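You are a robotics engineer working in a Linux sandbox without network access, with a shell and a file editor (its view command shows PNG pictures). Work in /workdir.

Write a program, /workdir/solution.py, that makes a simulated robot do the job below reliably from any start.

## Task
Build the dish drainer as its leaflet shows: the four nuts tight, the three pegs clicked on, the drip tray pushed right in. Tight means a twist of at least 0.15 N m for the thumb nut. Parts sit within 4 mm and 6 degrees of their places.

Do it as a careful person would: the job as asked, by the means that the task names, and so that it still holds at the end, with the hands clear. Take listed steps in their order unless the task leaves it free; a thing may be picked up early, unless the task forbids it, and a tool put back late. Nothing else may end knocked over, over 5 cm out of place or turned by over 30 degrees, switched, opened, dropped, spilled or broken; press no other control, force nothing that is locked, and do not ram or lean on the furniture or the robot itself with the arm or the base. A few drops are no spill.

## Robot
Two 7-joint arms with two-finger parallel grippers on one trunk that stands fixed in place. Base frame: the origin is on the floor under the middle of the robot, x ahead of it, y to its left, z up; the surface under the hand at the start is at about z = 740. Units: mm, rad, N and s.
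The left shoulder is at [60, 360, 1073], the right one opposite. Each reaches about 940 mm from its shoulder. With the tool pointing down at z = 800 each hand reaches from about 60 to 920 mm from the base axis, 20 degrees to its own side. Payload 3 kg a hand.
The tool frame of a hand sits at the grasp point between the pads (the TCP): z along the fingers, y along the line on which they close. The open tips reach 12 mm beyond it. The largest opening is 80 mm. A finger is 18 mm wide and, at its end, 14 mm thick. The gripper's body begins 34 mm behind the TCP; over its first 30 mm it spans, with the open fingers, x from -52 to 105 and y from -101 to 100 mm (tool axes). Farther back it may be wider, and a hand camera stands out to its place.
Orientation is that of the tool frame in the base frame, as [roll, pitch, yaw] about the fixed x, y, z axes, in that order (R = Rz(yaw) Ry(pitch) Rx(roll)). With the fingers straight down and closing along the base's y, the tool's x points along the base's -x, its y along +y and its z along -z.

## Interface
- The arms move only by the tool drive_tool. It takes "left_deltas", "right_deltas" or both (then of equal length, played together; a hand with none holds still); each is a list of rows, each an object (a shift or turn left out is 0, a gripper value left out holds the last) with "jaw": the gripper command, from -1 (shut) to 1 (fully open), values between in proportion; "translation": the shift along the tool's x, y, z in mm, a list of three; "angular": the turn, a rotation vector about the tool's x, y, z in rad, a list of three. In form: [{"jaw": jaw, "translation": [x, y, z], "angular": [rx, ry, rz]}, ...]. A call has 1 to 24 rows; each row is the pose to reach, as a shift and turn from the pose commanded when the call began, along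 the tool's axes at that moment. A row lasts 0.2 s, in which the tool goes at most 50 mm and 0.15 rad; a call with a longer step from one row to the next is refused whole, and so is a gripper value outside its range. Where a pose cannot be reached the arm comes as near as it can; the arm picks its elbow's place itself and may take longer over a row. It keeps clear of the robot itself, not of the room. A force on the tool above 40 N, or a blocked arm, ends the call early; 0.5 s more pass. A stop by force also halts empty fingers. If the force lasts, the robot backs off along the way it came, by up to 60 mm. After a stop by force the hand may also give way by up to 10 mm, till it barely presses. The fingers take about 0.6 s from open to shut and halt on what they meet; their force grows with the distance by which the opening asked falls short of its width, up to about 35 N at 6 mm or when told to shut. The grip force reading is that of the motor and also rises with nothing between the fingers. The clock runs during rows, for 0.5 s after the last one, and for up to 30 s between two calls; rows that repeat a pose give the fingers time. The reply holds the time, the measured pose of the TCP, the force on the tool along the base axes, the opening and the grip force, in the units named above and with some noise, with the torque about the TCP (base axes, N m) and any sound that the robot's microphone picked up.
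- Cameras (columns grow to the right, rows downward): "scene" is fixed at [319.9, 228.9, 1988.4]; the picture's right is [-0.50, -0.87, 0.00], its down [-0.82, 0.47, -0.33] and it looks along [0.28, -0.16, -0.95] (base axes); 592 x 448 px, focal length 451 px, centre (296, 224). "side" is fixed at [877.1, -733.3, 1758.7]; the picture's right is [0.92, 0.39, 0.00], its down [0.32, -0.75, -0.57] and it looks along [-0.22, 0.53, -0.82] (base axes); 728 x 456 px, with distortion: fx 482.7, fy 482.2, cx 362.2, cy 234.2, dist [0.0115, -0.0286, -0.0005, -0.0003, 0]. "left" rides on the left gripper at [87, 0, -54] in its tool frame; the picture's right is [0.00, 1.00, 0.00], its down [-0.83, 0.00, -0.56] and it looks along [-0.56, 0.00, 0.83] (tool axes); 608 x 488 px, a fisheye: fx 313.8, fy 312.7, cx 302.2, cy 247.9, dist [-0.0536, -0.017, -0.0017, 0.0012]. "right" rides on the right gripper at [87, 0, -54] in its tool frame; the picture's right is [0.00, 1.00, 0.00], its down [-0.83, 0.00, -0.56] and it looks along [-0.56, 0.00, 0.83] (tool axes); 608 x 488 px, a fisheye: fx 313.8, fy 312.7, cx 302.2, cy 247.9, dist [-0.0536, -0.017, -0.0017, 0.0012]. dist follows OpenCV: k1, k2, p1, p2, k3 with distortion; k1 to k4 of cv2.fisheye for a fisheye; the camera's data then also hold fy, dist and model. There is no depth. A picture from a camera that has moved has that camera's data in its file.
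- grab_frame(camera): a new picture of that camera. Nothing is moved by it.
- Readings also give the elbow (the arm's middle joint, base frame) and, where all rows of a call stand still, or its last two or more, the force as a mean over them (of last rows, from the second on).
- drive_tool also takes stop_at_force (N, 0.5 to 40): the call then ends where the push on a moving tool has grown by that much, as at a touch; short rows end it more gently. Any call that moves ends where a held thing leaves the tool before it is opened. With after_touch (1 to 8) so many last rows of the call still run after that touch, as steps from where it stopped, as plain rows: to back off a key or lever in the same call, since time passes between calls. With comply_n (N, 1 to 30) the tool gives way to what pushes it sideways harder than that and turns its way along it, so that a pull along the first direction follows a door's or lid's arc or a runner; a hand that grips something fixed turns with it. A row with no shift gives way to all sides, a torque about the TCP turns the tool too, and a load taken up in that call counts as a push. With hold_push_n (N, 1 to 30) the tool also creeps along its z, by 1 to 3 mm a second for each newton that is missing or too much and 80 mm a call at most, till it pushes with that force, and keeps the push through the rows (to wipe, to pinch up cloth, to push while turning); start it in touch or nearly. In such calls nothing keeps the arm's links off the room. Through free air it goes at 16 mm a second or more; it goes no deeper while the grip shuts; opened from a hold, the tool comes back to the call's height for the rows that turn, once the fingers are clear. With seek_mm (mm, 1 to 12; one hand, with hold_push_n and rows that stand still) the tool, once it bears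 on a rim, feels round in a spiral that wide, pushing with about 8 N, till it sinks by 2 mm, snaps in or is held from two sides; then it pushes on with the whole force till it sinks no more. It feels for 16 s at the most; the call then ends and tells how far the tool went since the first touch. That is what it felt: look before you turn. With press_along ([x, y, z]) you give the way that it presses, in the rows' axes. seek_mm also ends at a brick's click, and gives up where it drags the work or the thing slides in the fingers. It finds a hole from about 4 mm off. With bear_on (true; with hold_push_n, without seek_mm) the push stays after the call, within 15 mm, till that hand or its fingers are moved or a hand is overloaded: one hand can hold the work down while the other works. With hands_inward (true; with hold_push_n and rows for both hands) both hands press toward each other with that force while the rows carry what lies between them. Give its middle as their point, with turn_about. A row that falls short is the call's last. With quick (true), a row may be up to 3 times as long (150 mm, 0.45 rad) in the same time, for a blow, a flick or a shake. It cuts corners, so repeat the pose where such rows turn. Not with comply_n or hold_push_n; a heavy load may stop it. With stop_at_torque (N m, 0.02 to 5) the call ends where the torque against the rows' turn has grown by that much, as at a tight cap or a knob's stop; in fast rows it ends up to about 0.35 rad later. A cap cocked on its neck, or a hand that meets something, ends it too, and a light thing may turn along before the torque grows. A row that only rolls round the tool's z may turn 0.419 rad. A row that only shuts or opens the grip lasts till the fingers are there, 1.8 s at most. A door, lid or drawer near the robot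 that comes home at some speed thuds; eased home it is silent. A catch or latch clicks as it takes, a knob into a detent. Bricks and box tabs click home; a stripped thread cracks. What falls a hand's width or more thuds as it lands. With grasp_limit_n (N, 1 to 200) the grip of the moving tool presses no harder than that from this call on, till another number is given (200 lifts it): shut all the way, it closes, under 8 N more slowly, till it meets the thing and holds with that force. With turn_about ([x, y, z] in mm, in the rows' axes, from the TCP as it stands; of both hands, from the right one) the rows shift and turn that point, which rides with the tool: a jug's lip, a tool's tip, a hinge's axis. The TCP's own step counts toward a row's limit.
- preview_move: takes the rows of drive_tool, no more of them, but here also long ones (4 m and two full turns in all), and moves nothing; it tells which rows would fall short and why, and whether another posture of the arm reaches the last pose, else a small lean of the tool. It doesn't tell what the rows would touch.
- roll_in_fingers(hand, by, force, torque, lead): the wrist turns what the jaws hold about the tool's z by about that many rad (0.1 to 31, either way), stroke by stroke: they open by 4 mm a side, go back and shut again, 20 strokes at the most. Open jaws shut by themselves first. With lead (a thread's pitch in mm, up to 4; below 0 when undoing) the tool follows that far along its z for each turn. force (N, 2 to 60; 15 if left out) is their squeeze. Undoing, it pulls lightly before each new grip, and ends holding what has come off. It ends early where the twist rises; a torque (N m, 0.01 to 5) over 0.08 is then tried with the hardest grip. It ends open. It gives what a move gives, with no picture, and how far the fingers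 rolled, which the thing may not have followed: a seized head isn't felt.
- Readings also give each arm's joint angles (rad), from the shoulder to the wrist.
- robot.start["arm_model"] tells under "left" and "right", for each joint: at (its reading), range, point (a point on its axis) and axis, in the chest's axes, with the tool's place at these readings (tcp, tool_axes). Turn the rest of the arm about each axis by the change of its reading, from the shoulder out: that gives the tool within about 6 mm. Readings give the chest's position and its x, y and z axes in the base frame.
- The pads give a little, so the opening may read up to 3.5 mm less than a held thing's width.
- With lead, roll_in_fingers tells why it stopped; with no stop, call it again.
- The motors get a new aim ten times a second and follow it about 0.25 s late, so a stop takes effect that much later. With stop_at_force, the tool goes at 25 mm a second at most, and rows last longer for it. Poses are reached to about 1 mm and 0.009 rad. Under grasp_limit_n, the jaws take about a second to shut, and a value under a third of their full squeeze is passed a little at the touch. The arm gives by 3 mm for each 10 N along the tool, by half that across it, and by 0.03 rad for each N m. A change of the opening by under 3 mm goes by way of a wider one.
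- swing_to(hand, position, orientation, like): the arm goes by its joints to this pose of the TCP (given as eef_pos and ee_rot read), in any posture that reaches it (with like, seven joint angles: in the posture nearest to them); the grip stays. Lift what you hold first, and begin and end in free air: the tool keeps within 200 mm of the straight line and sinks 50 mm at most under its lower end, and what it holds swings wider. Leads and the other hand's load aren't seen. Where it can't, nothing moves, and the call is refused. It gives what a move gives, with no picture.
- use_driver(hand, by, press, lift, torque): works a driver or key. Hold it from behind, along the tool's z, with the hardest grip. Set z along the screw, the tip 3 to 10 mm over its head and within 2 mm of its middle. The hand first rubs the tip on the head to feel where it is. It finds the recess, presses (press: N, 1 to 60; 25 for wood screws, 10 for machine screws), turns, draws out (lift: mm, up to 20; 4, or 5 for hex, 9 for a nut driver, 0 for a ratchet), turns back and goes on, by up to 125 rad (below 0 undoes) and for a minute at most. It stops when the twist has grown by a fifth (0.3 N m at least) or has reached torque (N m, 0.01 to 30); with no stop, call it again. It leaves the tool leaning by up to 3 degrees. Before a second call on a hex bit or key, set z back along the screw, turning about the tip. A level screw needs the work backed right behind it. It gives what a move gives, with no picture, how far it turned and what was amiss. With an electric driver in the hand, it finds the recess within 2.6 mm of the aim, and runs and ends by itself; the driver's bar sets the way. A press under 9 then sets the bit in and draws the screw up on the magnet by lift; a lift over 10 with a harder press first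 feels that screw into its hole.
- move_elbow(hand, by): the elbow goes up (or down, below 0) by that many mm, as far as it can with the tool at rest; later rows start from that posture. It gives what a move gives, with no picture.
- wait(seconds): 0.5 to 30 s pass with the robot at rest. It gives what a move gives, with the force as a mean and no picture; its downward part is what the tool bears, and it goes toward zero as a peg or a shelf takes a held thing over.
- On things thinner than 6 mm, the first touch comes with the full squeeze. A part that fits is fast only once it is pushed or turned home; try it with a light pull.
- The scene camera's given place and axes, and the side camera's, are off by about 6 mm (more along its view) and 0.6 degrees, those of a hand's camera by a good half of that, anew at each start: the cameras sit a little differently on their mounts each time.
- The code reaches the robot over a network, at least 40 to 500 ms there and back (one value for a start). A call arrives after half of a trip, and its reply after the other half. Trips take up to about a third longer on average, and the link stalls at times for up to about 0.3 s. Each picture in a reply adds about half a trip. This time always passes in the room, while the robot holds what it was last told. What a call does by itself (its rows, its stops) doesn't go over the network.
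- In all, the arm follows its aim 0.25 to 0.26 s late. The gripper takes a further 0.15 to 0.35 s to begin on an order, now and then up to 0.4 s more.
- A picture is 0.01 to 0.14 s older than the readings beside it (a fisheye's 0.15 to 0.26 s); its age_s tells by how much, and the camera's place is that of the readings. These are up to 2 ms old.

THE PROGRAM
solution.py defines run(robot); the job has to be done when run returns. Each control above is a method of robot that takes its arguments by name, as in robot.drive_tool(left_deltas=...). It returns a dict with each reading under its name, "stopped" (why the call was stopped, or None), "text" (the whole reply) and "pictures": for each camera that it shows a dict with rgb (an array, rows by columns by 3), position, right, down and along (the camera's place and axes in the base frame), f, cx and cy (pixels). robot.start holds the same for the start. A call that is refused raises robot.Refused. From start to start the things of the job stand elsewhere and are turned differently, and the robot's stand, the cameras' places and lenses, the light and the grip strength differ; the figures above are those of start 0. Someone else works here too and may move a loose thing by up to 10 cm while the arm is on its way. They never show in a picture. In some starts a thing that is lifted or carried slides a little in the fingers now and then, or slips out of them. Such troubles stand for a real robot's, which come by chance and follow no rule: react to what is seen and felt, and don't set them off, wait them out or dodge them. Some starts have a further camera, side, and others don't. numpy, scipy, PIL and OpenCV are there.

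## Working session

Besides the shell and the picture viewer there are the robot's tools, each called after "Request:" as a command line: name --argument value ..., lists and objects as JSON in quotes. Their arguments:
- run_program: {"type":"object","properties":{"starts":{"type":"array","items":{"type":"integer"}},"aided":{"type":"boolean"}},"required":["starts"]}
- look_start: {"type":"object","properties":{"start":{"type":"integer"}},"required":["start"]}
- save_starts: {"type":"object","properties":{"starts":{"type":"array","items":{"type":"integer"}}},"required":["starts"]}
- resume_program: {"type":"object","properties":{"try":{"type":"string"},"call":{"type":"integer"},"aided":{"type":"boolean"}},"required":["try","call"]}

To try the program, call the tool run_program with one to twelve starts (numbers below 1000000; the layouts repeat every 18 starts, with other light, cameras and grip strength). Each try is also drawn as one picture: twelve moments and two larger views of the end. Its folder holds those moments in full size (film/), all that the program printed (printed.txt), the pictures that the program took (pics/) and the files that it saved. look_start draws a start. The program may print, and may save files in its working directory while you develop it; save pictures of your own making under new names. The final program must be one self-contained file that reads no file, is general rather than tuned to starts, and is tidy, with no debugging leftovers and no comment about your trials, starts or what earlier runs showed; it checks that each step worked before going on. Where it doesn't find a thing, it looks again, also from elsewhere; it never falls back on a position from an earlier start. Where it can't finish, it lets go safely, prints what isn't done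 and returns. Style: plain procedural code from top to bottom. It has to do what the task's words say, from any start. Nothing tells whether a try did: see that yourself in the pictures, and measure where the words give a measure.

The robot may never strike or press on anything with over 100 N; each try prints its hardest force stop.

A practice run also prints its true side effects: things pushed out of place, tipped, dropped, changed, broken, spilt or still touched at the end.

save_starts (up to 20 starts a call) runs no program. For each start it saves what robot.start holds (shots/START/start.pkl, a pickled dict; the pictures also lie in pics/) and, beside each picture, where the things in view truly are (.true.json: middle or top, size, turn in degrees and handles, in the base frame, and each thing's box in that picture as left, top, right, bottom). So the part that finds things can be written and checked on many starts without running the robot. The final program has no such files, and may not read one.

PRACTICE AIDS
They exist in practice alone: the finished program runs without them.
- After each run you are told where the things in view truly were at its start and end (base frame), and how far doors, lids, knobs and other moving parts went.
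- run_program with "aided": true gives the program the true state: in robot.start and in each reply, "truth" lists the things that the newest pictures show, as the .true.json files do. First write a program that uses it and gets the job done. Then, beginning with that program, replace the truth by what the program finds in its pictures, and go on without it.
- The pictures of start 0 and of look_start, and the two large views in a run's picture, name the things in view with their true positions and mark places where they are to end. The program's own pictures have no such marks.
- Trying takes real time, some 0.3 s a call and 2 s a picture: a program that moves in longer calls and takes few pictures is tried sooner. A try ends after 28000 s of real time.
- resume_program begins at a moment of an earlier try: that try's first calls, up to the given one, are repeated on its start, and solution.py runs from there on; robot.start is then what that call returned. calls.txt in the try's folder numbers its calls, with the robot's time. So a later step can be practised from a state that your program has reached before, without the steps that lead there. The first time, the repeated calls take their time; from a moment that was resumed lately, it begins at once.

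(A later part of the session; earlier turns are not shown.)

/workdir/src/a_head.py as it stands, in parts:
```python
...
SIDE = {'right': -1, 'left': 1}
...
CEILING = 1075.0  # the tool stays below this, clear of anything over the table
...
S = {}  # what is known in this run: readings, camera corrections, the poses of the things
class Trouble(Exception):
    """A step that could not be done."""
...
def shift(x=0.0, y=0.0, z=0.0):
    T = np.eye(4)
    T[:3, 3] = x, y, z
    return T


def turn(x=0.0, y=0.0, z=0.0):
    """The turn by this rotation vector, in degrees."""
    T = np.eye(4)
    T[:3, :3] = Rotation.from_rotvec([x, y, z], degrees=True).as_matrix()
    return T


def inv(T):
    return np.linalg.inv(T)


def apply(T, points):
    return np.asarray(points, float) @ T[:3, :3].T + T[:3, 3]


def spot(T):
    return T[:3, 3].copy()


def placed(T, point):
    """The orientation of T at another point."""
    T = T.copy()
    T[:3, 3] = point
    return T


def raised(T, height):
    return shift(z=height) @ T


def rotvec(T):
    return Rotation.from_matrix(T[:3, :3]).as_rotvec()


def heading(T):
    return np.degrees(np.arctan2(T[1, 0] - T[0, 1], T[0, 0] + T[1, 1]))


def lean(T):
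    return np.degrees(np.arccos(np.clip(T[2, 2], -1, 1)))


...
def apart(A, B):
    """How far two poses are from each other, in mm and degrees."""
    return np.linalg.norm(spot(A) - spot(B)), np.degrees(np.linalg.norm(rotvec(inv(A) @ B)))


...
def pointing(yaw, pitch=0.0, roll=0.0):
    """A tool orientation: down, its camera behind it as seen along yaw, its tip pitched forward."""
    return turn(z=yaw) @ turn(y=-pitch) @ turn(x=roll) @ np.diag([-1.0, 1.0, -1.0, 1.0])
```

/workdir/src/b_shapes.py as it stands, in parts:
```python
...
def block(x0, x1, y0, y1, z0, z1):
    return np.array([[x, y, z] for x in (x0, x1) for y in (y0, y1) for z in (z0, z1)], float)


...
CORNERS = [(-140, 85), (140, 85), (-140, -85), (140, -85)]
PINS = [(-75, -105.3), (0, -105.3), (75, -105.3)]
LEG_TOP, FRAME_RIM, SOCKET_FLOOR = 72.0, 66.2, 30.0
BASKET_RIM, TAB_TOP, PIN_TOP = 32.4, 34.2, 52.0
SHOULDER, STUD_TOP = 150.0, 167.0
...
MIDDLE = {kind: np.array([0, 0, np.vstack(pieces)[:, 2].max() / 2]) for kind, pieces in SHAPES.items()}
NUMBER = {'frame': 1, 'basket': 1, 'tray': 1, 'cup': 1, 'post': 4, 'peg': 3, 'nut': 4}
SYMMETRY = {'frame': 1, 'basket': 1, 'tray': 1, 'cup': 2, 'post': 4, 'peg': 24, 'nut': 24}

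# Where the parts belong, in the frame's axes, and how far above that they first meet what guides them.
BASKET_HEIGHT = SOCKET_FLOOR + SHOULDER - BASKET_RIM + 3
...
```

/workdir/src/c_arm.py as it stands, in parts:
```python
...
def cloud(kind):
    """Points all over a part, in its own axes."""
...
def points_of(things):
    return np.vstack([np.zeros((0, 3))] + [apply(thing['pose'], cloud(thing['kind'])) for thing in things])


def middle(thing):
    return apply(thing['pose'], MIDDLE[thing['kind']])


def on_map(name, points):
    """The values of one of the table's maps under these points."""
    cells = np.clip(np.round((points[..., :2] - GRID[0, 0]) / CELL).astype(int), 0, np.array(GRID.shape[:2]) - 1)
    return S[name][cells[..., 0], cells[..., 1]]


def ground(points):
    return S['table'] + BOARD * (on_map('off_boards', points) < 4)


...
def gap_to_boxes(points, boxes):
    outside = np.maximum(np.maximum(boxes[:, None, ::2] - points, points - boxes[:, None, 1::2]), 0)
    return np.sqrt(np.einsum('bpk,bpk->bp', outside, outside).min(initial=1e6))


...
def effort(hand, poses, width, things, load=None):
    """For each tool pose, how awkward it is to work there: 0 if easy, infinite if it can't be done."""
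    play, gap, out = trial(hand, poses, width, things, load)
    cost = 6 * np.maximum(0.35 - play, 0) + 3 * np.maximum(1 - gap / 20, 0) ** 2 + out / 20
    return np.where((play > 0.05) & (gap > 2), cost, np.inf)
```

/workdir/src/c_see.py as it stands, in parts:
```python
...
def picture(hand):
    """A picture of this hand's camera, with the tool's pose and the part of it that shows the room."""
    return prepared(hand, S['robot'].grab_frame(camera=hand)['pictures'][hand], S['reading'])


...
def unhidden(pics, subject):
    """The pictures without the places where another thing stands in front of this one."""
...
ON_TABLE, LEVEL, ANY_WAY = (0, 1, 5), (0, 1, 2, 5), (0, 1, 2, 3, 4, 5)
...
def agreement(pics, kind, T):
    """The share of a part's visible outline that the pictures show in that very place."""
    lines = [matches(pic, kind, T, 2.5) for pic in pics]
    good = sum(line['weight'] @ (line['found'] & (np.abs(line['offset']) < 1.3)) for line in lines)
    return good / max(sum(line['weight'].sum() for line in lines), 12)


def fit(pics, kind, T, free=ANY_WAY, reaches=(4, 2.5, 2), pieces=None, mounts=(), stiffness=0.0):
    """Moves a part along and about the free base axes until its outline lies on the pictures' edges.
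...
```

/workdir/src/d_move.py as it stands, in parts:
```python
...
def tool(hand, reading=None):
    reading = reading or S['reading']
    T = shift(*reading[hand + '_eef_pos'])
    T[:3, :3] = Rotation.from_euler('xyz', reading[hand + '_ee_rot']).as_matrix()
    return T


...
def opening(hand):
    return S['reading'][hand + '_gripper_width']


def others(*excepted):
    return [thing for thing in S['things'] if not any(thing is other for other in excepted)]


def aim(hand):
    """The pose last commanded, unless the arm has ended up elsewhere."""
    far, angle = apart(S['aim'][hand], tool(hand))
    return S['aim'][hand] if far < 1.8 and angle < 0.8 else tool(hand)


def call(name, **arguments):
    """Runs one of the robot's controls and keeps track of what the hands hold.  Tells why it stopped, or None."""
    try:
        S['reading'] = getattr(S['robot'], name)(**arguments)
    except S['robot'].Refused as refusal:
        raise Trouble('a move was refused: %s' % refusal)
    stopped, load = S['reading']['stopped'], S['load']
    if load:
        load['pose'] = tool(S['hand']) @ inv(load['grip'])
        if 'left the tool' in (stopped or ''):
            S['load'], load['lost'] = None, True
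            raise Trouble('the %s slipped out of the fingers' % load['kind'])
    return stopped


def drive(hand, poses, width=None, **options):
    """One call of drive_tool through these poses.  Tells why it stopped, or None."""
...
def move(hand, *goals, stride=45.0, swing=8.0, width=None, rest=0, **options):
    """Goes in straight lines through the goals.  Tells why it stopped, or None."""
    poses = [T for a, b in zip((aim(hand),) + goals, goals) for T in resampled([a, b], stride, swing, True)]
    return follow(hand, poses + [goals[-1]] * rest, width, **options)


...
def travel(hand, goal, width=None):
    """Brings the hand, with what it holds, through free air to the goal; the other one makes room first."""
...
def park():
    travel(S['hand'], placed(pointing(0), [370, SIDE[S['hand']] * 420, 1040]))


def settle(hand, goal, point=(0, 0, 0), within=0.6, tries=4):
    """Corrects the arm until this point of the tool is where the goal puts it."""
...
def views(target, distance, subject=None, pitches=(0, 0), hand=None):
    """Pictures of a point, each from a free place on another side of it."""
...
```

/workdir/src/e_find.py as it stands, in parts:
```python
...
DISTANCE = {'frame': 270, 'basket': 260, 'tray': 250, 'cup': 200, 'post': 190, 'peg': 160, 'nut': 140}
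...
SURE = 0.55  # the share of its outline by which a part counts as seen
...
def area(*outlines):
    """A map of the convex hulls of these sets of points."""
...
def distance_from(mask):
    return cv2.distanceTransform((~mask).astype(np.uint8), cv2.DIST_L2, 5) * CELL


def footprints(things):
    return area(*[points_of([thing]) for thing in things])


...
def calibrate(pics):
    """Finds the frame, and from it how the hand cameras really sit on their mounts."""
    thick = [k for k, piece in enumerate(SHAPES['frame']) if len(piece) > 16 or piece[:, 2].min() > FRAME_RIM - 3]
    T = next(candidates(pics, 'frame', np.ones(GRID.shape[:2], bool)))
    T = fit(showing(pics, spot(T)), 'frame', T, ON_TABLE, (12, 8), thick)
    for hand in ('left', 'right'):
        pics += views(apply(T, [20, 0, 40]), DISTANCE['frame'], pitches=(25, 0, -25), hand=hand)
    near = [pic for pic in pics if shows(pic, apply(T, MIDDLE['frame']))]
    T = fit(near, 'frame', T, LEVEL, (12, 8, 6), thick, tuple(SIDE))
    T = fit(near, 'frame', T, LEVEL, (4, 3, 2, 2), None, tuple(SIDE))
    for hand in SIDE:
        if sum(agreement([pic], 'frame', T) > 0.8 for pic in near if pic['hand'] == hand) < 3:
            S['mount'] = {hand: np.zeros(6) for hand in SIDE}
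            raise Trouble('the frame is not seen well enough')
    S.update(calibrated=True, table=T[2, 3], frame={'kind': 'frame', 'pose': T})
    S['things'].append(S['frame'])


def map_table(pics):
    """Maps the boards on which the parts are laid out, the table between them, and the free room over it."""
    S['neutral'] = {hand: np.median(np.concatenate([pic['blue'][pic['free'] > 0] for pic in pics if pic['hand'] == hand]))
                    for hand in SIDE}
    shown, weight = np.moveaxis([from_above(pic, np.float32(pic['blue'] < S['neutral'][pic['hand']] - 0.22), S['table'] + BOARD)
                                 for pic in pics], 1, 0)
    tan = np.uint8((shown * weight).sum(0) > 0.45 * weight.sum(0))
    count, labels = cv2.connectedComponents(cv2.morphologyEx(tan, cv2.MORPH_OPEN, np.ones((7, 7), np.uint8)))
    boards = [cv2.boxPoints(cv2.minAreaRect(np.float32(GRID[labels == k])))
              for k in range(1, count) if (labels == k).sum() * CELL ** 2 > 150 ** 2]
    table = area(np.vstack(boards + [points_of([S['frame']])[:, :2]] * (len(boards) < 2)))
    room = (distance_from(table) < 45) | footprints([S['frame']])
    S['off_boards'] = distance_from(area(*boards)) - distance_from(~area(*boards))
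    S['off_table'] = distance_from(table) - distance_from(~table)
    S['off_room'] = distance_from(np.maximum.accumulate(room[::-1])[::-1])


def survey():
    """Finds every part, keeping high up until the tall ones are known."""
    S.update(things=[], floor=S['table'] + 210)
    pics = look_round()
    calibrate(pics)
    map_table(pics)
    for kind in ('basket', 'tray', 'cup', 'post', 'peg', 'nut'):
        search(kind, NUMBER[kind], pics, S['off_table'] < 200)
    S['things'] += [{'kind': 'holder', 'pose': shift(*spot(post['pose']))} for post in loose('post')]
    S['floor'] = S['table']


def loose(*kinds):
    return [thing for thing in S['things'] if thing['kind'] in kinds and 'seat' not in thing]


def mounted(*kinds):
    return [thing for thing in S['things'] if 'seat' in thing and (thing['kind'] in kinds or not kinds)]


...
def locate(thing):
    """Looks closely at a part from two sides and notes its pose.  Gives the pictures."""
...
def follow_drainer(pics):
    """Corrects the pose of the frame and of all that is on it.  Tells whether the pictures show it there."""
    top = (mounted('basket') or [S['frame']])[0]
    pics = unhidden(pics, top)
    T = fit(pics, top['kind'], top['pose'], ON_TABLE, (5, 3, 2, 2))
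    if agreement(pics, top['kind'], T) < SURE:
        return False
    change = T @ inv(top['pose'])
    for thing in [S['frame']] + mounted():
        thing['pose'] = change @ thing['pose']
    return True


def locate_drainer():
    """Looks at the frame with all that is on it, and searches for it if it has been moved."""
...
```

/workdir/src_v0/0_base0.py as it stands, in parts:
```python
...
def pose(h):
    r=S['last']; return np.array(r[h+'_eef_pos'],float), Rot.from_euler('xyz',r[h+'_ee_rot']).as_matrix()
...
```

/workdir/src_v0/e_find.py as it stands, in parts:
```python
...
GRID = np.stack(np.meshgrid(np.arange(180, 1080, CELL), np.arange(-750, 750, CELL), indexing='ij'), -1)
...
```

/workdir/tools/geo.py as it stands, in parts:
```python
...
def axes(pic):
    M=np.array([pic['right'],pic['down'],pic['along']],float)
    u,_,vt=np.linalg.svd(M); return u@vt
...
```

```bash
cd /workdir; python3 - <<'E'
import re
p='src/b_shapes.py'; s=open(p).read()
i=s.index('# Where the parts belong')
s=s[:i]+'''# Where the parts belong: nuts and pegs in the basket's axes, the others in the frame's.
SEATS = {
    'tray': [shift()],
    'cup': [shift(173.3, 0, 16.5)],
    'post': [shift(x, y, SOCKET_FLOOR) for x, y in CORNERS],
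    'basket': [shift(z=SOCKET_FLOOR + SHOULDER - BASKET_RIM + 2.5)],
    'nut': [shift(x, y, BASKET_RIM + 3.5) for x, y in CORNERS],
    'peg': [shift(x, y, TAB_TOP + 1) for x, y in PINS],
}
# How far above its seat a part first meets what guides it, and how far it may stay there once it is guided.
ENTRY = {'frame': 40, 'tray': 5, 'cup': 52, 'post': 42, 'basket': 17, 'nut': 11, 'peg': 17}
GUIDED = {'cup': 20, 'post': 20, 'basket': 3, 'nut': 8.5, 'peg': 14}
'''
open(p,'w').write(s)

p='src/d_move.py'; s=open(p).read()
s=s.replace('''        if 'left the tool' in (stopped or ''):
            S['load'], load['lost'] = None, True''','''        if opening(S['hand']) < load['style']['narrow'] / 3:
            S['load'], load['lost'] = None, True''')
open(p,'w').write(s)

p='src/e_find.py'; s=open(p).read()
s=s.replace('''[{'kind': 'holder', 'pose': shift(*spot(post['pose']))} for post in loose('post')]''','''[{'kind': 'holder', 'pose': post['pose']} for post in loose('post')]''')
s=s.replace('''    S.update(things=[], floor=S['table'] + 210)
''','''    S.update(things=[], floor=S['table'] + 210, calibrated=False, mount={hand: np.zeros(6) for hand in SIDE},
             off_boards=np.full(GRID.shape[:2], 99.0), off_room=np.zeros(GRID.shape[:2]))
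''')
s=s.replace('''            S['mount'] = {hand: np.zeros(6) for hand in SIDE}
            raise''','''            raise''')
s=s.replace('''    T = fit(pics, top['kind'], top['pose'], ON_TABLE, (5, 3, 2, 2))''','''    T = fit(pics, top['kind'], top['pose'], ON_TABLE, (5, 3, 2, 2), stiffness=0.5)''')
open(p,'w').write(s)
E
cat > src/f_handle.py <<'E'


# ---------------------------------------------------------------- taking parts and setting them down

STANDOFF = 50.0  # a hand comes to a part, and leaves it, along this much of its own axis


def style(grip, wide, narrow, cost=0.0):
    """A way to hold a part: the tool's pose in its axes, the opening before and after, and how much it is disliked."""
    return {'grip': grip, 'wide': wide, 'narrow': narrow, 'cost': cost}


def across(height, back, pitches, wide, narrow, cost=0.0, yaw=0):
    """Grips across a part's axis at this height, with the tool so far back from there."""
    return [style(shift(z=height) @ pointing(yaw, pitch) @ shift(z=-back), wide, narrow, cost + abs(pitch) / 40)
            for pitch in {sign * pitch for pitch in pitches for sign in (-1, 1)}]


STYLES = {
    'frame': [style(shift(8.4, 85 * s, FRAME_RIM) @ turn(x=-12 * s) @ shift(z=-14) @ pointing(yaw), 28, 3.5)
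              for s in (-1, 1) for yaw in (0, 180)],
    'basket': [style(shift(x, 85 * s, BASKET_RIM) @ turn(x=-7.7 * s) @ shift(z=-10) @ pointing(yaw), 24, 3, cost)
               for x, s, cost in ((25.3, -1, 0), (8.4, 1, 2)) for yaw in (0, 180)],
    'tray': [style(shift(120 * s, -30, 16.5) @ pointing(yaw), 24, 3) for s in (-1, 1) for yaw in (90, 270)],
    'cup': across(87, 0, (0, 15, 28, 40), 76, 56, yaw=90),
    'post': across(140, 0, (0, 15, 30, 42), 36, 12) + across(130, 8, (55, 70, 90), 30, 12, 1),
    'peg': across(44, 0, (0, 15, 30), 34, 12) + across(14, 6, (65, 75, 90), 38, 21, 1),
    'nut': across(8.5, 6, (0,), 44, 25) + across(8.5, 10, (15, 30), 44, 25, 2) + across(8.5, 6, (65, 78, 90), 44, 25, 2),
}
TRAY_HANDLE = [style(shift(0, -116.8, 17.5) @ pointing(90, pitch), 70, 50, abs(pitch - 24) / 20) for pitch in (20, 26, 32)]


def spins(kind):
    """The turns about its own axis that leave a part looking the same."""
    return np.array([turn(z=360 * k / SYMMETRY[kind]) for k in range(SYMMETRY[kind])])


def plan(thing, paths, styles=None, lifted=True):
    """The easiest way to grip a part and lead it along one of these paths of poses, or None."""
    kind, things, best = thing['kind'], others(thing), {'cost': np.inf}
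    routes = np.array([np.array(path) @ spin for path in paths for spin in spins(kind)])
    for way in sorted(styles or STYLES[kind], key=lambda way: way['cost']):
        for hand in SIDE:
            cost = way['cost'] + 0.2 * (hand != S['hand'])
            if cost >= best['cost']:
                continue
            poses = thing['pose'] @ spins(kind) @ way['grip']
            taking = np.max([effort(hand, T, way['wide'], things)
                             for T in (poses, poses @ shift(z=-STANDOFF), raised(poses, lifted * lift(kind)))], 0)
            if cost + taking.min() >= best['cost']:
                continue
            poses = routes @ way['grip']
            leading = effort(hand, poses.reshape(-1, 4, 4), way['wide'], things).reshape(len(routes), -1).max(1)
            inward = spot(S['frame']['pose']) - poses[:, 0, :3, 3]
            leading += 0.25 * (1 + np.sum(poses[:, 0, :3, 0] * inward, 1) / np.linalg.norm(inward, axis=1))
            cost += taking.min() + leading.min()
            if cost < best['cost']:
                path, spin = divmod(leading.argmin(), SYMMETRY[kind])
                best = {'cost': cost, 'hand': hand, 'style': way, 'from': thing['pose'] @ spins(kind)[taking.argmin()],
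                        'path': path, 'spin': spins(kind)[spin]}
    return best if 'hand' in best else None


def lift(kind):
    """How far a part is raised before it is carried anywhere."""
    return max(45, ENTRY[kind] + 25)


def close_on(thing, way):
    """Brings the hand round a part, if that is still where it was seen, and shuts it."""
    hand, kind, wide = way['hand'], thing['kind'], way['style']['wide']
    target = way['from'] @ way['style']['grip']
    travel(hand, target @ shift(z=-STANDOFF), wide)
    pics = unhidden([picture(hand)], thing)
    T = fit(pics, kind, thing['pose'], (0, 1), (5, 3, 2))
    if 'seat' not in thing and (agreement(pics, kind, T) < 0.35 or apart(T, thing['pose'])[0] > 3.5):
        raise Trouble('the %s is no longer where it was seen' % kind)
    if move(hand, target, stride=12, rest=1, stop_at_force=8) and apart(tool(hand), target)[0] > 3:
        raise Trouble('the fingers met something on their way to the %s' % kind)
    settle(hand, target, within=0.5)
    narrow = way['style']['narrow']
    if not max(narrow / 3, narrow - 3) < grip(hand, 0, grasp_limit_n=200) < narrow + 4:
        grip(hand, wide)
        raise Trouble('the fingers did not get the %s' % kind)
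    miss = inv(target) @ tool(hand)
    thing.update(pose=way['from'], home=way['from'], style=way['style'],
                 grip=way['style']['grip'] @ shift(*spot(miss) * [1, 0, 1]) @ turn(y=np.degrees(rotvec(miss)[1])))


def take(thing, paths):
    """Picks a part up in such a way that it can go along one of the paths.  Gives that way, or None."""
    locate(thing)
    way = plan(thing, paths)
    if way:
        close_on(thing, way)
        S['load'] = thing
        if move(way['hand'], raised(aim(way['hand']), lift(thing['kind'])), stride=12, rest=1, stop_at_force=20):
            raise Trouble('the %s is caught on something' % thing['kind'])
        regard()
    return way


def regard():
    """Notes how the load really sits in the fingers: it may hang askew or have slid.  Gives the picture."""
    hand, load = S['hand'], S['load']
    kind, pics, T = load['kind'], [picture(hand)], load['pose']
    share = agreement(pics, kind, T)
    if SYMMETRY[kind] == 1:
        margin, guesses = 0, [(tool(hand) @ turn(x=a) @ inv(load['grip']), ANY_WAY) for a in (0, 5, -5, 10, -10, 15, -15)]
    else:
        margin, guesses = 0.15, [(raised(T, -drop), free) for free in ((2,), ANY_WAY) for drop in (0, 7)]
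    for guess, free in guesses:
        guess = fit(pics, kind, guess, free, (10, 6, 4, 3, 2, 2))
        if agreement(pics, kind, guess) > max(share + margin, SURE):
            T, share = guess, agreement(pics, kind, guess)
        if share > 0.8:
            break
    load.update(pose=T, grip=inv(T) @ tool(hand))
    return pics


def height_over(goal):
    return S['load']['pose'][2, 3] - goal[2, 3]


def lower(goal, entry, limit=4):
    """Lets the load down toward its goal until it bears, well aimed from this height on."""
    hand, G = S['hand'], S['load']['grip']
    above = raised(goal, entry + 4) @ G
    if not move(hand, above, stride=8, rest=1, stop_at_force=limit + 1):
        settle(hand, above, spot(inv(G)), within=0.35)
        move(hand, raised(aim(hand), -entry - 8), stride=3, rest=2, stop_at_force=limit)


def sink(goal):
    """Lowers the load into what guides it, feeling round for the opening if need be.  Tells whether it is in."""
    hand, kind = S['hand'], S['load']['kind']
    lower(goal, ENTRY[kind])
    if height_over(goal) > max(GUIDED[kind], ENTRY[kind] - 8) and height_over(goal) < ENTRY[kind] + 8 and kind != 'basket':
        drive(hand, [aim(hand)] * 2, hold_push_n=5, seek_mm=4, press_along=(-tool(hand)[2, :3]).tolist())
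    if height_over(goal) > GUIDED[kind] or kind == 'basket':
        regard()
    return height_over(goal) < GUIDED[kind] and apart(S['load']['pose'], placed(goal, spot(S['load']['pose'])))[1] < (1.5 if kind == 'basket' else 20)


def release():
    """Opens the hand and draws it back."""
    hand, load = S['hand'], S['load']
    S['load'] = None
    grip(hand, load['style']['wide'])
    move(hand, aim(hand) @ shift(z=-STANDOFF), stride=15)


def put_down(goal):
    """Sets the load down where nothing has to fit, or a post into a holder."""
    hand, load = S['hand'], S['load']
    if load['kind'] == 'frame':
        load['grip'] = load['style']['grip']
    travel(hand, raised(goal, lift(load['kind'])) @ load['grip'])
    if load['kind'] == 'frame':
        move(hand, raised(goal, -3) @ load['grip'], stride=6, rest=2, stop_at_force=15)
    elif load['kind'] == 'post':
        sink(goal)
    else:
        lower(goal, 3)
    release()


def free_places(thing):
    """Poses on bare, flat ground in which a small part is out of the way and easy to reach."""
    size = np.linalg.norm((points_of([thing]) - middle(thing))[:, :2], axis=1).max()
    flat = (S['off_boards'] < -size - 5) | (S['off_boards'] > size + 15) & (S['off_table'] < -size)
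    site = distance_from(area(*[apply(S['site'], block(*box)) for box in SITE]))
    room = np.minimum(distance_from(footprints(others(thing))), site - 40) - size
    score = np.where(flat & (room > 25), np.minimum(room, 60) - np.linalg.norm(GRID - [540, -300], axis=2) / 10, -np.inf)
    rest = placed(thing['pose'] if lean(thing['pose']) > 60 else turn(z=heading(thing['pose'])), [0, 0, 0])
    rest = shift(*-apply(rest, MIDDLE[thing['kind']])[:2], -apply(rest, cloud(thing['kind']))[:, 2].min()) @ rest
    places = []
    while score.max() > -np.inf and len(places) < 5:
        cell = np.unravel_index(score.argmax(), score.shape)
        places += [shift(*GRID[cell], ground(GRID[cell])) @ turn(z=yaw) @ rest
                   for yaw in (range(0, 360, 45) if lean(rest) > 60 or thing['kind'] == 'cup' else [0])]
        score[np.linalg.norm(GRID - GRID[cell], axis=2) < 50] = -np.inf
    return places


def set_aside(thing):
    """Moves a nut, a peg or the cup to a free place."""
    places = free_places(thing)
    way = places and take(thing, [[place, raised(place, lift(thing['kind']))] for place in places])
    if not way:
        raise Trouble('the %s cannot be moved to a free place' % thing['kind'])
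    put_down(places[way['path']] @ way['spin'])


def hover(base, seat, height):
    """Holds the load this high over its seat on the base, with a fresh look at both.  Gives the seat's pose."""
    hand, load, checked = S['hand'], S['load'], False
    for _ in range(5):
        target = raised(base['pose'] @ seat, height) @ load['grip']
        if apart(tool(hand), target)[0] > 20:
            travel(hand, target)
        else:
            move(hand, target, stride=8, swing=3, rest=2)
        if not follow_drainer(regard()) and not checked:
            checked = locate_drainer()
        far, angle = apart(raised(base['pose'] @ seat, height), load['pose'])
        if far < 3 and angle < 1.5:
            return base['pose'] @ seat
    raise Trouble('the %s cannot be lined up with its place' % load['kind'])
E
cat > src/g_steps.py <<'E'


# ---------------------------------------------------------------- the steps of the leaflet

# The room that the drainer, its cup holder and the tray's way into it take up, in the frame's axes.
SITE = np.array([(-152, 152, -113, 97, 0, 1), (140, 209, -49, 49, 0, 1), (-121, 121, -317, -85, 0, 1)], float)
ELBOW_ROOM = {'nut': 62, 'peg': 62, 'cup': 40, 'post': 40, 'holder': 25, 'tray': 20, 'basket': 20}
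TRAY_PATH = [shift(0, -200, 30), shift(0, -200, 2.5), shift(0, -135, 2)]
TIGHT = 0.23  # N m
THREAD = 1.0  # mm for each turn


def site_costs(sites, slack=0):
    """How badly each of these poses suits the frame, and for each the small parts that would have to make room."""
    feet = np.array([[x, y, 0, 1] for x in (-140, 0, 140) for y in (-85, 0, 85)])
    lane = np.array([[x, y, 0, 1] for x in (-121, 0, 121) for y in (-160, -220, -280, -317)])
    feet, lane = (sites @ feet.T).transpose(0, 2, 1), (sites @ lane.T).transpose(0, 2, 1)
    clear = np.minimum(on_map('off_boards', feet).min(1) - 12, on_map('off_boards', lane).min(1))
    firm = np.maximum(on_map('off_table', feet).max(1) + 10, on_map('off_table', lane[:, ::4]).max(1) - 25)
    costs = np.where((clear > 14 - slack) & (firm < slack), np.maximum(30 - clear, 0) / 15 + np.maximum(firm + 25, 0) / 25, np.inf)
    blockers = [[] for _ in sites]
    for thing in others(S['frame']):
        points = points_of([thing]) * [1, 1, 0]
        points = points[np.unique(np.round(points / 8), axis=0, return_index=True)[1]]
        for k in np.flatnonzero(np.isfinite(costs)):
            gap = gap_to_boxes(apply(inv(sites[k]), points) * [1, 1, 0], SITE + [[0] * 6, [0] * 6, [0] * 6])
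            if gap < ELBOW_ROOM[thing['kind']] - slack:
                costs[k] += 1.5 if thing['kind'] in ('nut', 'peg', 'cup') else np.inf
                blockers[k].append(thing)
    return costs, blockers


def choose_site():
    """The pose for the frame, its front toward the robot, in which the rest of the work is easiest."""
    sites = np.array([shift(x, y, S['table']) @ turn(z=yaw)
                      for x in range(520, 760, 20) for y in range(-140, 150, 14) for yaw in range(-108, -71, 6)])
    costs, blockers = site_costs(sites)
    costs += np.abs(sites[:, 0, 3] - 570) / 100 + np.abs(sites[:, 0, 0]) * 1.5
    best = (np.inf, None)
    for k in np.argsort(costs)[:150]:
        if costs[k] >= best[0]:
            break
        things = others(S['frame'], *blockers[k]) + [{'kind': 'frame', 'pose': sites[k]}]

        def ease(hand, kind, paths, styles):
            poses = np.array([T @ spin @ way['grip'] for way in styles for spin in spins(kind)[::1 + SYMMETRY[kind] // 8] for T in paths])
            rest = [thing for thing in things if thing['kind'] != kind]
            return effort(hand, sites[k] @ poses, styles[0]['wide'], rest).reshape(-1, len(paths)).max(1).min()

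        cost = costs[k] + ease('left', 'tray', TRAY_PATH, STYLES['tray'])
        cost += min(ease(hand, 'tray', [TRAY_PATH[-1], shift()], TRAY_HANDLE) for hand in SIDE)
        cost += ease('right', 'cup', SEATS['cup'], STYLES['cup'])
        for seat in SEATS['nut']:
            cost += min(ease(hand, 'nut', [SEATS['basket'][0] @ seat], STYLES['nut'][:1]) + (hand == 'left') for hand in SIDE)
        best = min(best, (cost, k), key=lambda item: item[0])
    if best[1] is None:
        raise Trouble('there is no room to build in')
    return sites[best[1]], blockers[best[1]]


def place_frame():
    """Stands the frame where there is room to slide the tray in from its front."""
    frame = S['frame']
    S['site'], blockers = choose_site()
    for thing in blockers:
        set_aside(thing)
    if not take(frame, [[S['site'], raised(S['site'], lift('frame'))]]):
        raise Trouble('the frame is out of reach')
    put_down(S['site'])
    frame['pose'] = S['site']
    locate(frame)
    if lean(frame['pose']) > 1 or site_costs(frame['pose'][None], 10)[0][0] == np.inf:
        raise Trouble('the frame does not stand where it should')
    frame['pose'] = shift(*spot(frame['pose'])[:2], S['table']) @ turn(z=heading(frame['pose']))
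    S['site'] = frame['pose']


def start_tray():
    """Leads the tray by its side wall between the front legs, as far as the hand has room."""
    frame, tray = S['frame'], loose('tray')[0]
    if not take(tray, [frame['pose'] @ np.array(TRAY_PATH)]):
        raise Trouble('the tray cannot be brought to the frame')
    hand = S['hand']
    hover(frame, TRAY_PATH[1], 12)
    start, end = (frame['pose'] @ T @ tray['grip'] for T in TRAY_PATH[1:])
    move(hand, start, stride=5, rest=1, stop_at_force=4)
    settle(hand, start, apply(inv(tray['grip']), [0, 85, 0]), within=0.4)
    move(hand, end, stride=5, rest=1, stop_at_force=5)
    if apart(tool(hand), end)[0] > 20:
        move(hand, start, stride=10)
        raise Trouble('the tray does not go in between the legs')
    move(hand, raised(aim(hand), -5), stride=2, rest=1, stop_at_force=2.5)
    release()
    tray['seat'] = 0


def seen_on_seat(thing):
    """Looks at a mounted part.  Gives its pose in its seat's axes, or None if it isn't seen there."""
    kind = thing['kind']
    pics = views(middle(thing), max(DISTANCE[kind], 200), thing)
    if not follow_drainer(pics):
        locate_drainer()
        pics = views(middle(thing), max(DISTANCE[kind], 200), thing)
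    pics = unhidden(pics, thing)
    T = fit(pics, kind, thing['pose'], ON_TABLE if kind == 'tray' else LEVEL, (10, 6, 4, 2, 2))
    if agreement(pics, kind, T) < 0.45:
        return None
    thing['pose'] = T
    return inv(base_of(kind)['pose'] @ SEATS[kind][thing['seat']]) @ T


def push_tray():
    """Pushes the tray by its handle up to the stop at the back of the frame."""
    frame, tray = S['frame'], mounted('tray')[0]
    for _ in range(4):
        offset = seen_on_seat(tray)
        if offset is None:
            raise Trouble('the tray is not seen in the frame')
        if np.linalg.norm(spot(offset)) < 2.2:
            return
        way = plan(tray, [[frame['pose']]], TRAY_HANDLE, lifted=False)
        if not way:
            raise Trouble('the handle of the tray is out of reach')
        close_on(tray, way)
        S['load'] = tray
        near, home = (frame['pose'] @ shift(y=y) @ way['style']['grip'] for y in (max(offset[1, 3], -8), 2))
        if not move(way['hand'], near, stride=5, rest=1, stop_at_force=5):
            move(way['hand'], home, stride=1.2, rest=2, stop_at_force=2.5)
        release()
    raise Trouble('the tray does not go right in')


def base_of(kind):
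    return mounted('basket')[0] if kind in ('nut', 'peg') else S['frame']


def fetch(kind, seats):
    """Picks up a part of this kind for one of these seats, making room first if need be.  Gives the way."""
    paths = [[base_of(kind)['pose'] @ seat, raised(base_of(kind)['pose'] @ seat, lift(kind))] for seat in seats]
    parts = sorted(loose(kind), key=lambda thing: (lean(thing['pose']) < 45, thing['pose'][0, 3]))
    for thing in parts:
        way = take(thing, paths)
        if way:
            return way
    if kind in ('post', 'basket'):
        raise Trouble('the %s is out of reach' % kind)
    for thing in sorted(loose('nut', 'peg', 'cup'), key=lambda thing: apart(thing['pose'], parts[0]['pose'])[0]):
        if plan(thing, [[place] for place in free_places(thing)]):
            set_aside(thing)
            break
    raise Trouble('the %s had to be given room first' % kind)


def mount(kind):
    """Brings one more part of this kind onto a free seat."""
    free = [k for k in range(NUMBER[kind]) if k not in [thing['seat'] for thing in mounted(kind)]]
    way = fetch(kind, [SEATS[kind][k] for k in free])
    hand, thing, seat = S['hand'], S['load'], SEATS[kind][free[way['path']]] @ way['spin']
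    for _ in range(3):
        goal = hover(base_of(kind), seat, ENTRY[kind] + (8 if kind == 'basket' else 20))
        if sink(goal) and (kind != 'peg' or click_on(goal)):
            break
        move(hand, raised(aim(hand), ENTRY[kind] + 8 - height_over(goal)), stride=8)
    else:
        raise Trouble('the %s does not go into its place' % kind)
    thing['seat'] = free[way['path']]
    if kind == 'nut' and way['style'] is STYLES['nut'][0]:
        S['load'] = None
        return
    release()
    if kind in ('nut', 'peg'):
        return
    thing['pose'] = goal
    offset = seen_on_seat(thing)
    if offset is None or np.linalg.norm(spot(offset)) > 3.3:
        del thing['seat']
        raise Trouble('the %s does not sit in its place' % kind)


def click_on(goal):
    """Presses the peg down its pin.  Tells whether it has clicked home."""
    hand = S['hand']
    for limit in (13, 20):
        move(hand, raised(aim(hand), -height_over(goal) - limit / 3), stride=1.5, rest=2, stop_at_force=limit)
        if 'heard' in S['reading']['text'] and height_over(goal) < 6:
            return True
    regard()
    return height_over(goal) < 2


def twist(hand):
    """The torque with which the nut resists being tightened."""
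    return -np.dot(S['reading'][hand + '_moment'], tool(hand)[:3, 2])


def roll(hand, angle, down=0.0, regrip=False, **options):
    """Rolls the hand about its axis, with a nut or (to grip it anew) round it.  Tells why it stopped, or None."""
    count = int(abs(angle) / 0.41) + 1
    rows = [{'translation': [0, 0, down * k / count], 'angular': [0, 0, angle * k / count]} for k in range(1, count + 1)]
    if regrip:
        rows = [{'jaw': 35 / 40 - 1}] + rows + [rows[-1], dict(rows[-1], jaw=-1)]
    stopped = call('drive_tool', **{hand + '_deltas': rows}, **options)
    S['aim'][hand] = tool(hand)
    return stopped


def tighten():
    """Runs the nut that was put on last down its stud, stroke by stroke, and makes it tight."""
    nut = next(thing for thing in mounted('nut') if 'tight' not in thing)
    seat = base_of('nut')['pose'] @ SEATS['nut'][nut['seat']]
    if opening(S['hand']) > 30:
        if seen_on_seat(nut) is None:
            del nut['seat']
            raise Trouble('the nut has not stayed on its stud')
        seat = base_of('nut')['pose'] @ SEATS['nut'][nut['seat']]
        nut['pose'] = shift(*spot(nut['pose']))
        way = plan(nut, [[nut['pose']]], STYLES['nut'][:1], lifted=False)
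        if not way:
            raise Trouble('the nut is out of reach on its stud')
        close_on(nut, way)
    hand = S['hand']
    sense = np.sign(np.dot(S['robot'].start['arm_model'][hand]['axis'][6], S['robot'].start['arm_model'][hand]['tool_axes'][2]))
    first, last = np.sort(sense * np.array(S['robot'].start['arm_model'][hand]['range'][6])) + [0.3, -0.3]
    centre, preload = spot(tool(hand)), 0.8
    for _ in range(16):
        room = last - sense * S['reading'][hand + '_joint angles'][6]
        down = min(room / (2 * np.pi) * THREAD + preload, tool(hand)[2, 3] - seat[2, 3] - 13.5)
        stopped = room > 0.3 and roll(hand, room, down, stop_at_torque=0.1)
        preload *= room <= 0.3
        room = last - sense * S['reading'][hand + '_joint angles'][6]
        if not stopped or room < 1.4:
            roll(hand, -2 if stopped else room - (last - first), regrip=True, grasp_limit_n=12)
            settle(hand, placed(pointing(heading(tool(hand) @ inv(pointing(0)))), [*centre[:2], tool(hand)[2, 3]]), within=1.0, tries=1)
        if stopped and make_tight(hand):
            break
    else:
        raise Trouble('the nut does not get tight')
    nut.update(tight=True, pose=seat)
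    S['load'] = nut
    release()
    nut['pose'] = seat


def make_tight(hand):
    """Turns a seated nut on in small steps with the hardest grip.  Tells whether the twist has risen enough."""
    grip(hand, 0, grasp_limit_n=200)
    twists = [0, 0]
    for _ in range(20):
        roll(hand, 0.06)
        twists.append(twist(hand))
        if np.mean(twists[-2:]) > TIGHT:
            return True
    return False


def inspect():
    """Looks at every part on the drainer.  Gives the names of those that are not in their places."""
    offsets = [(thing['kind'], seen_on_seat(thing)) for thing in mounted('cup', 'nut', 'peg')]
    return [kind for kind, offset in offsets if offset is None or np.linalg.norm(spot(offset)) > 4]


def recover():
    """Gets the hand clear after a mishap, and puts back what it holds."""
    hand, load = S['hand'], S['load']
    if load and 'seat' in load:
        release()
    elif load:
        put_down(load['home'])
    else:
        if 5 < opening(hand) < 30:
            grip(hand, opening(hand) + 15)
        if tool(hand)[2, 3] < CEILING - STANDOFF:
            move(hand, aim(hand) @ shift(z=-STANDOFF / 2), stride=10, stop_at_force=10)


def persist(step, *arguments):
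    """Does a step, and begins it anew if something goes wrong."""
    for attempt in range(5):
        try:
            if attempt:
                recover()
            return step(*arguments)
        except Trouble as trouble:
            print('Setback: %s.' % trouble)
    raise Trouble


def build():
    persist(survey)
    persist(place_frame)
    persist(start_tray)
    persist(push_tray)
    for kind in ('cup', 'post', 'basket', 'nut', 'peg'):
        while loose(kind):
            persist(mount, kind)
            if kind == 'nut':
                persist(tighten)
    persist(push_tray)
    for kind in persist(inspect):
        print('Not done: a %s is not seen in its place.' % kind)


def run(robot):
    S.update(robot=robot, reading=robot.start, table=740.0, clouds={}, things=[], load=None, hand='left')
    S['aim'] = {hand: tool(hand) for hand in SIDE}
    try:
        build()
    except Trouble:
        print('Not done:', ', '.join(thing['kind'] for thing in loose(*SEATS)) or 'the last step')
        try:
            recover()
        except Trouble as trouble:
            print(trouble)
    park()
E
```

```text
(no output)
```

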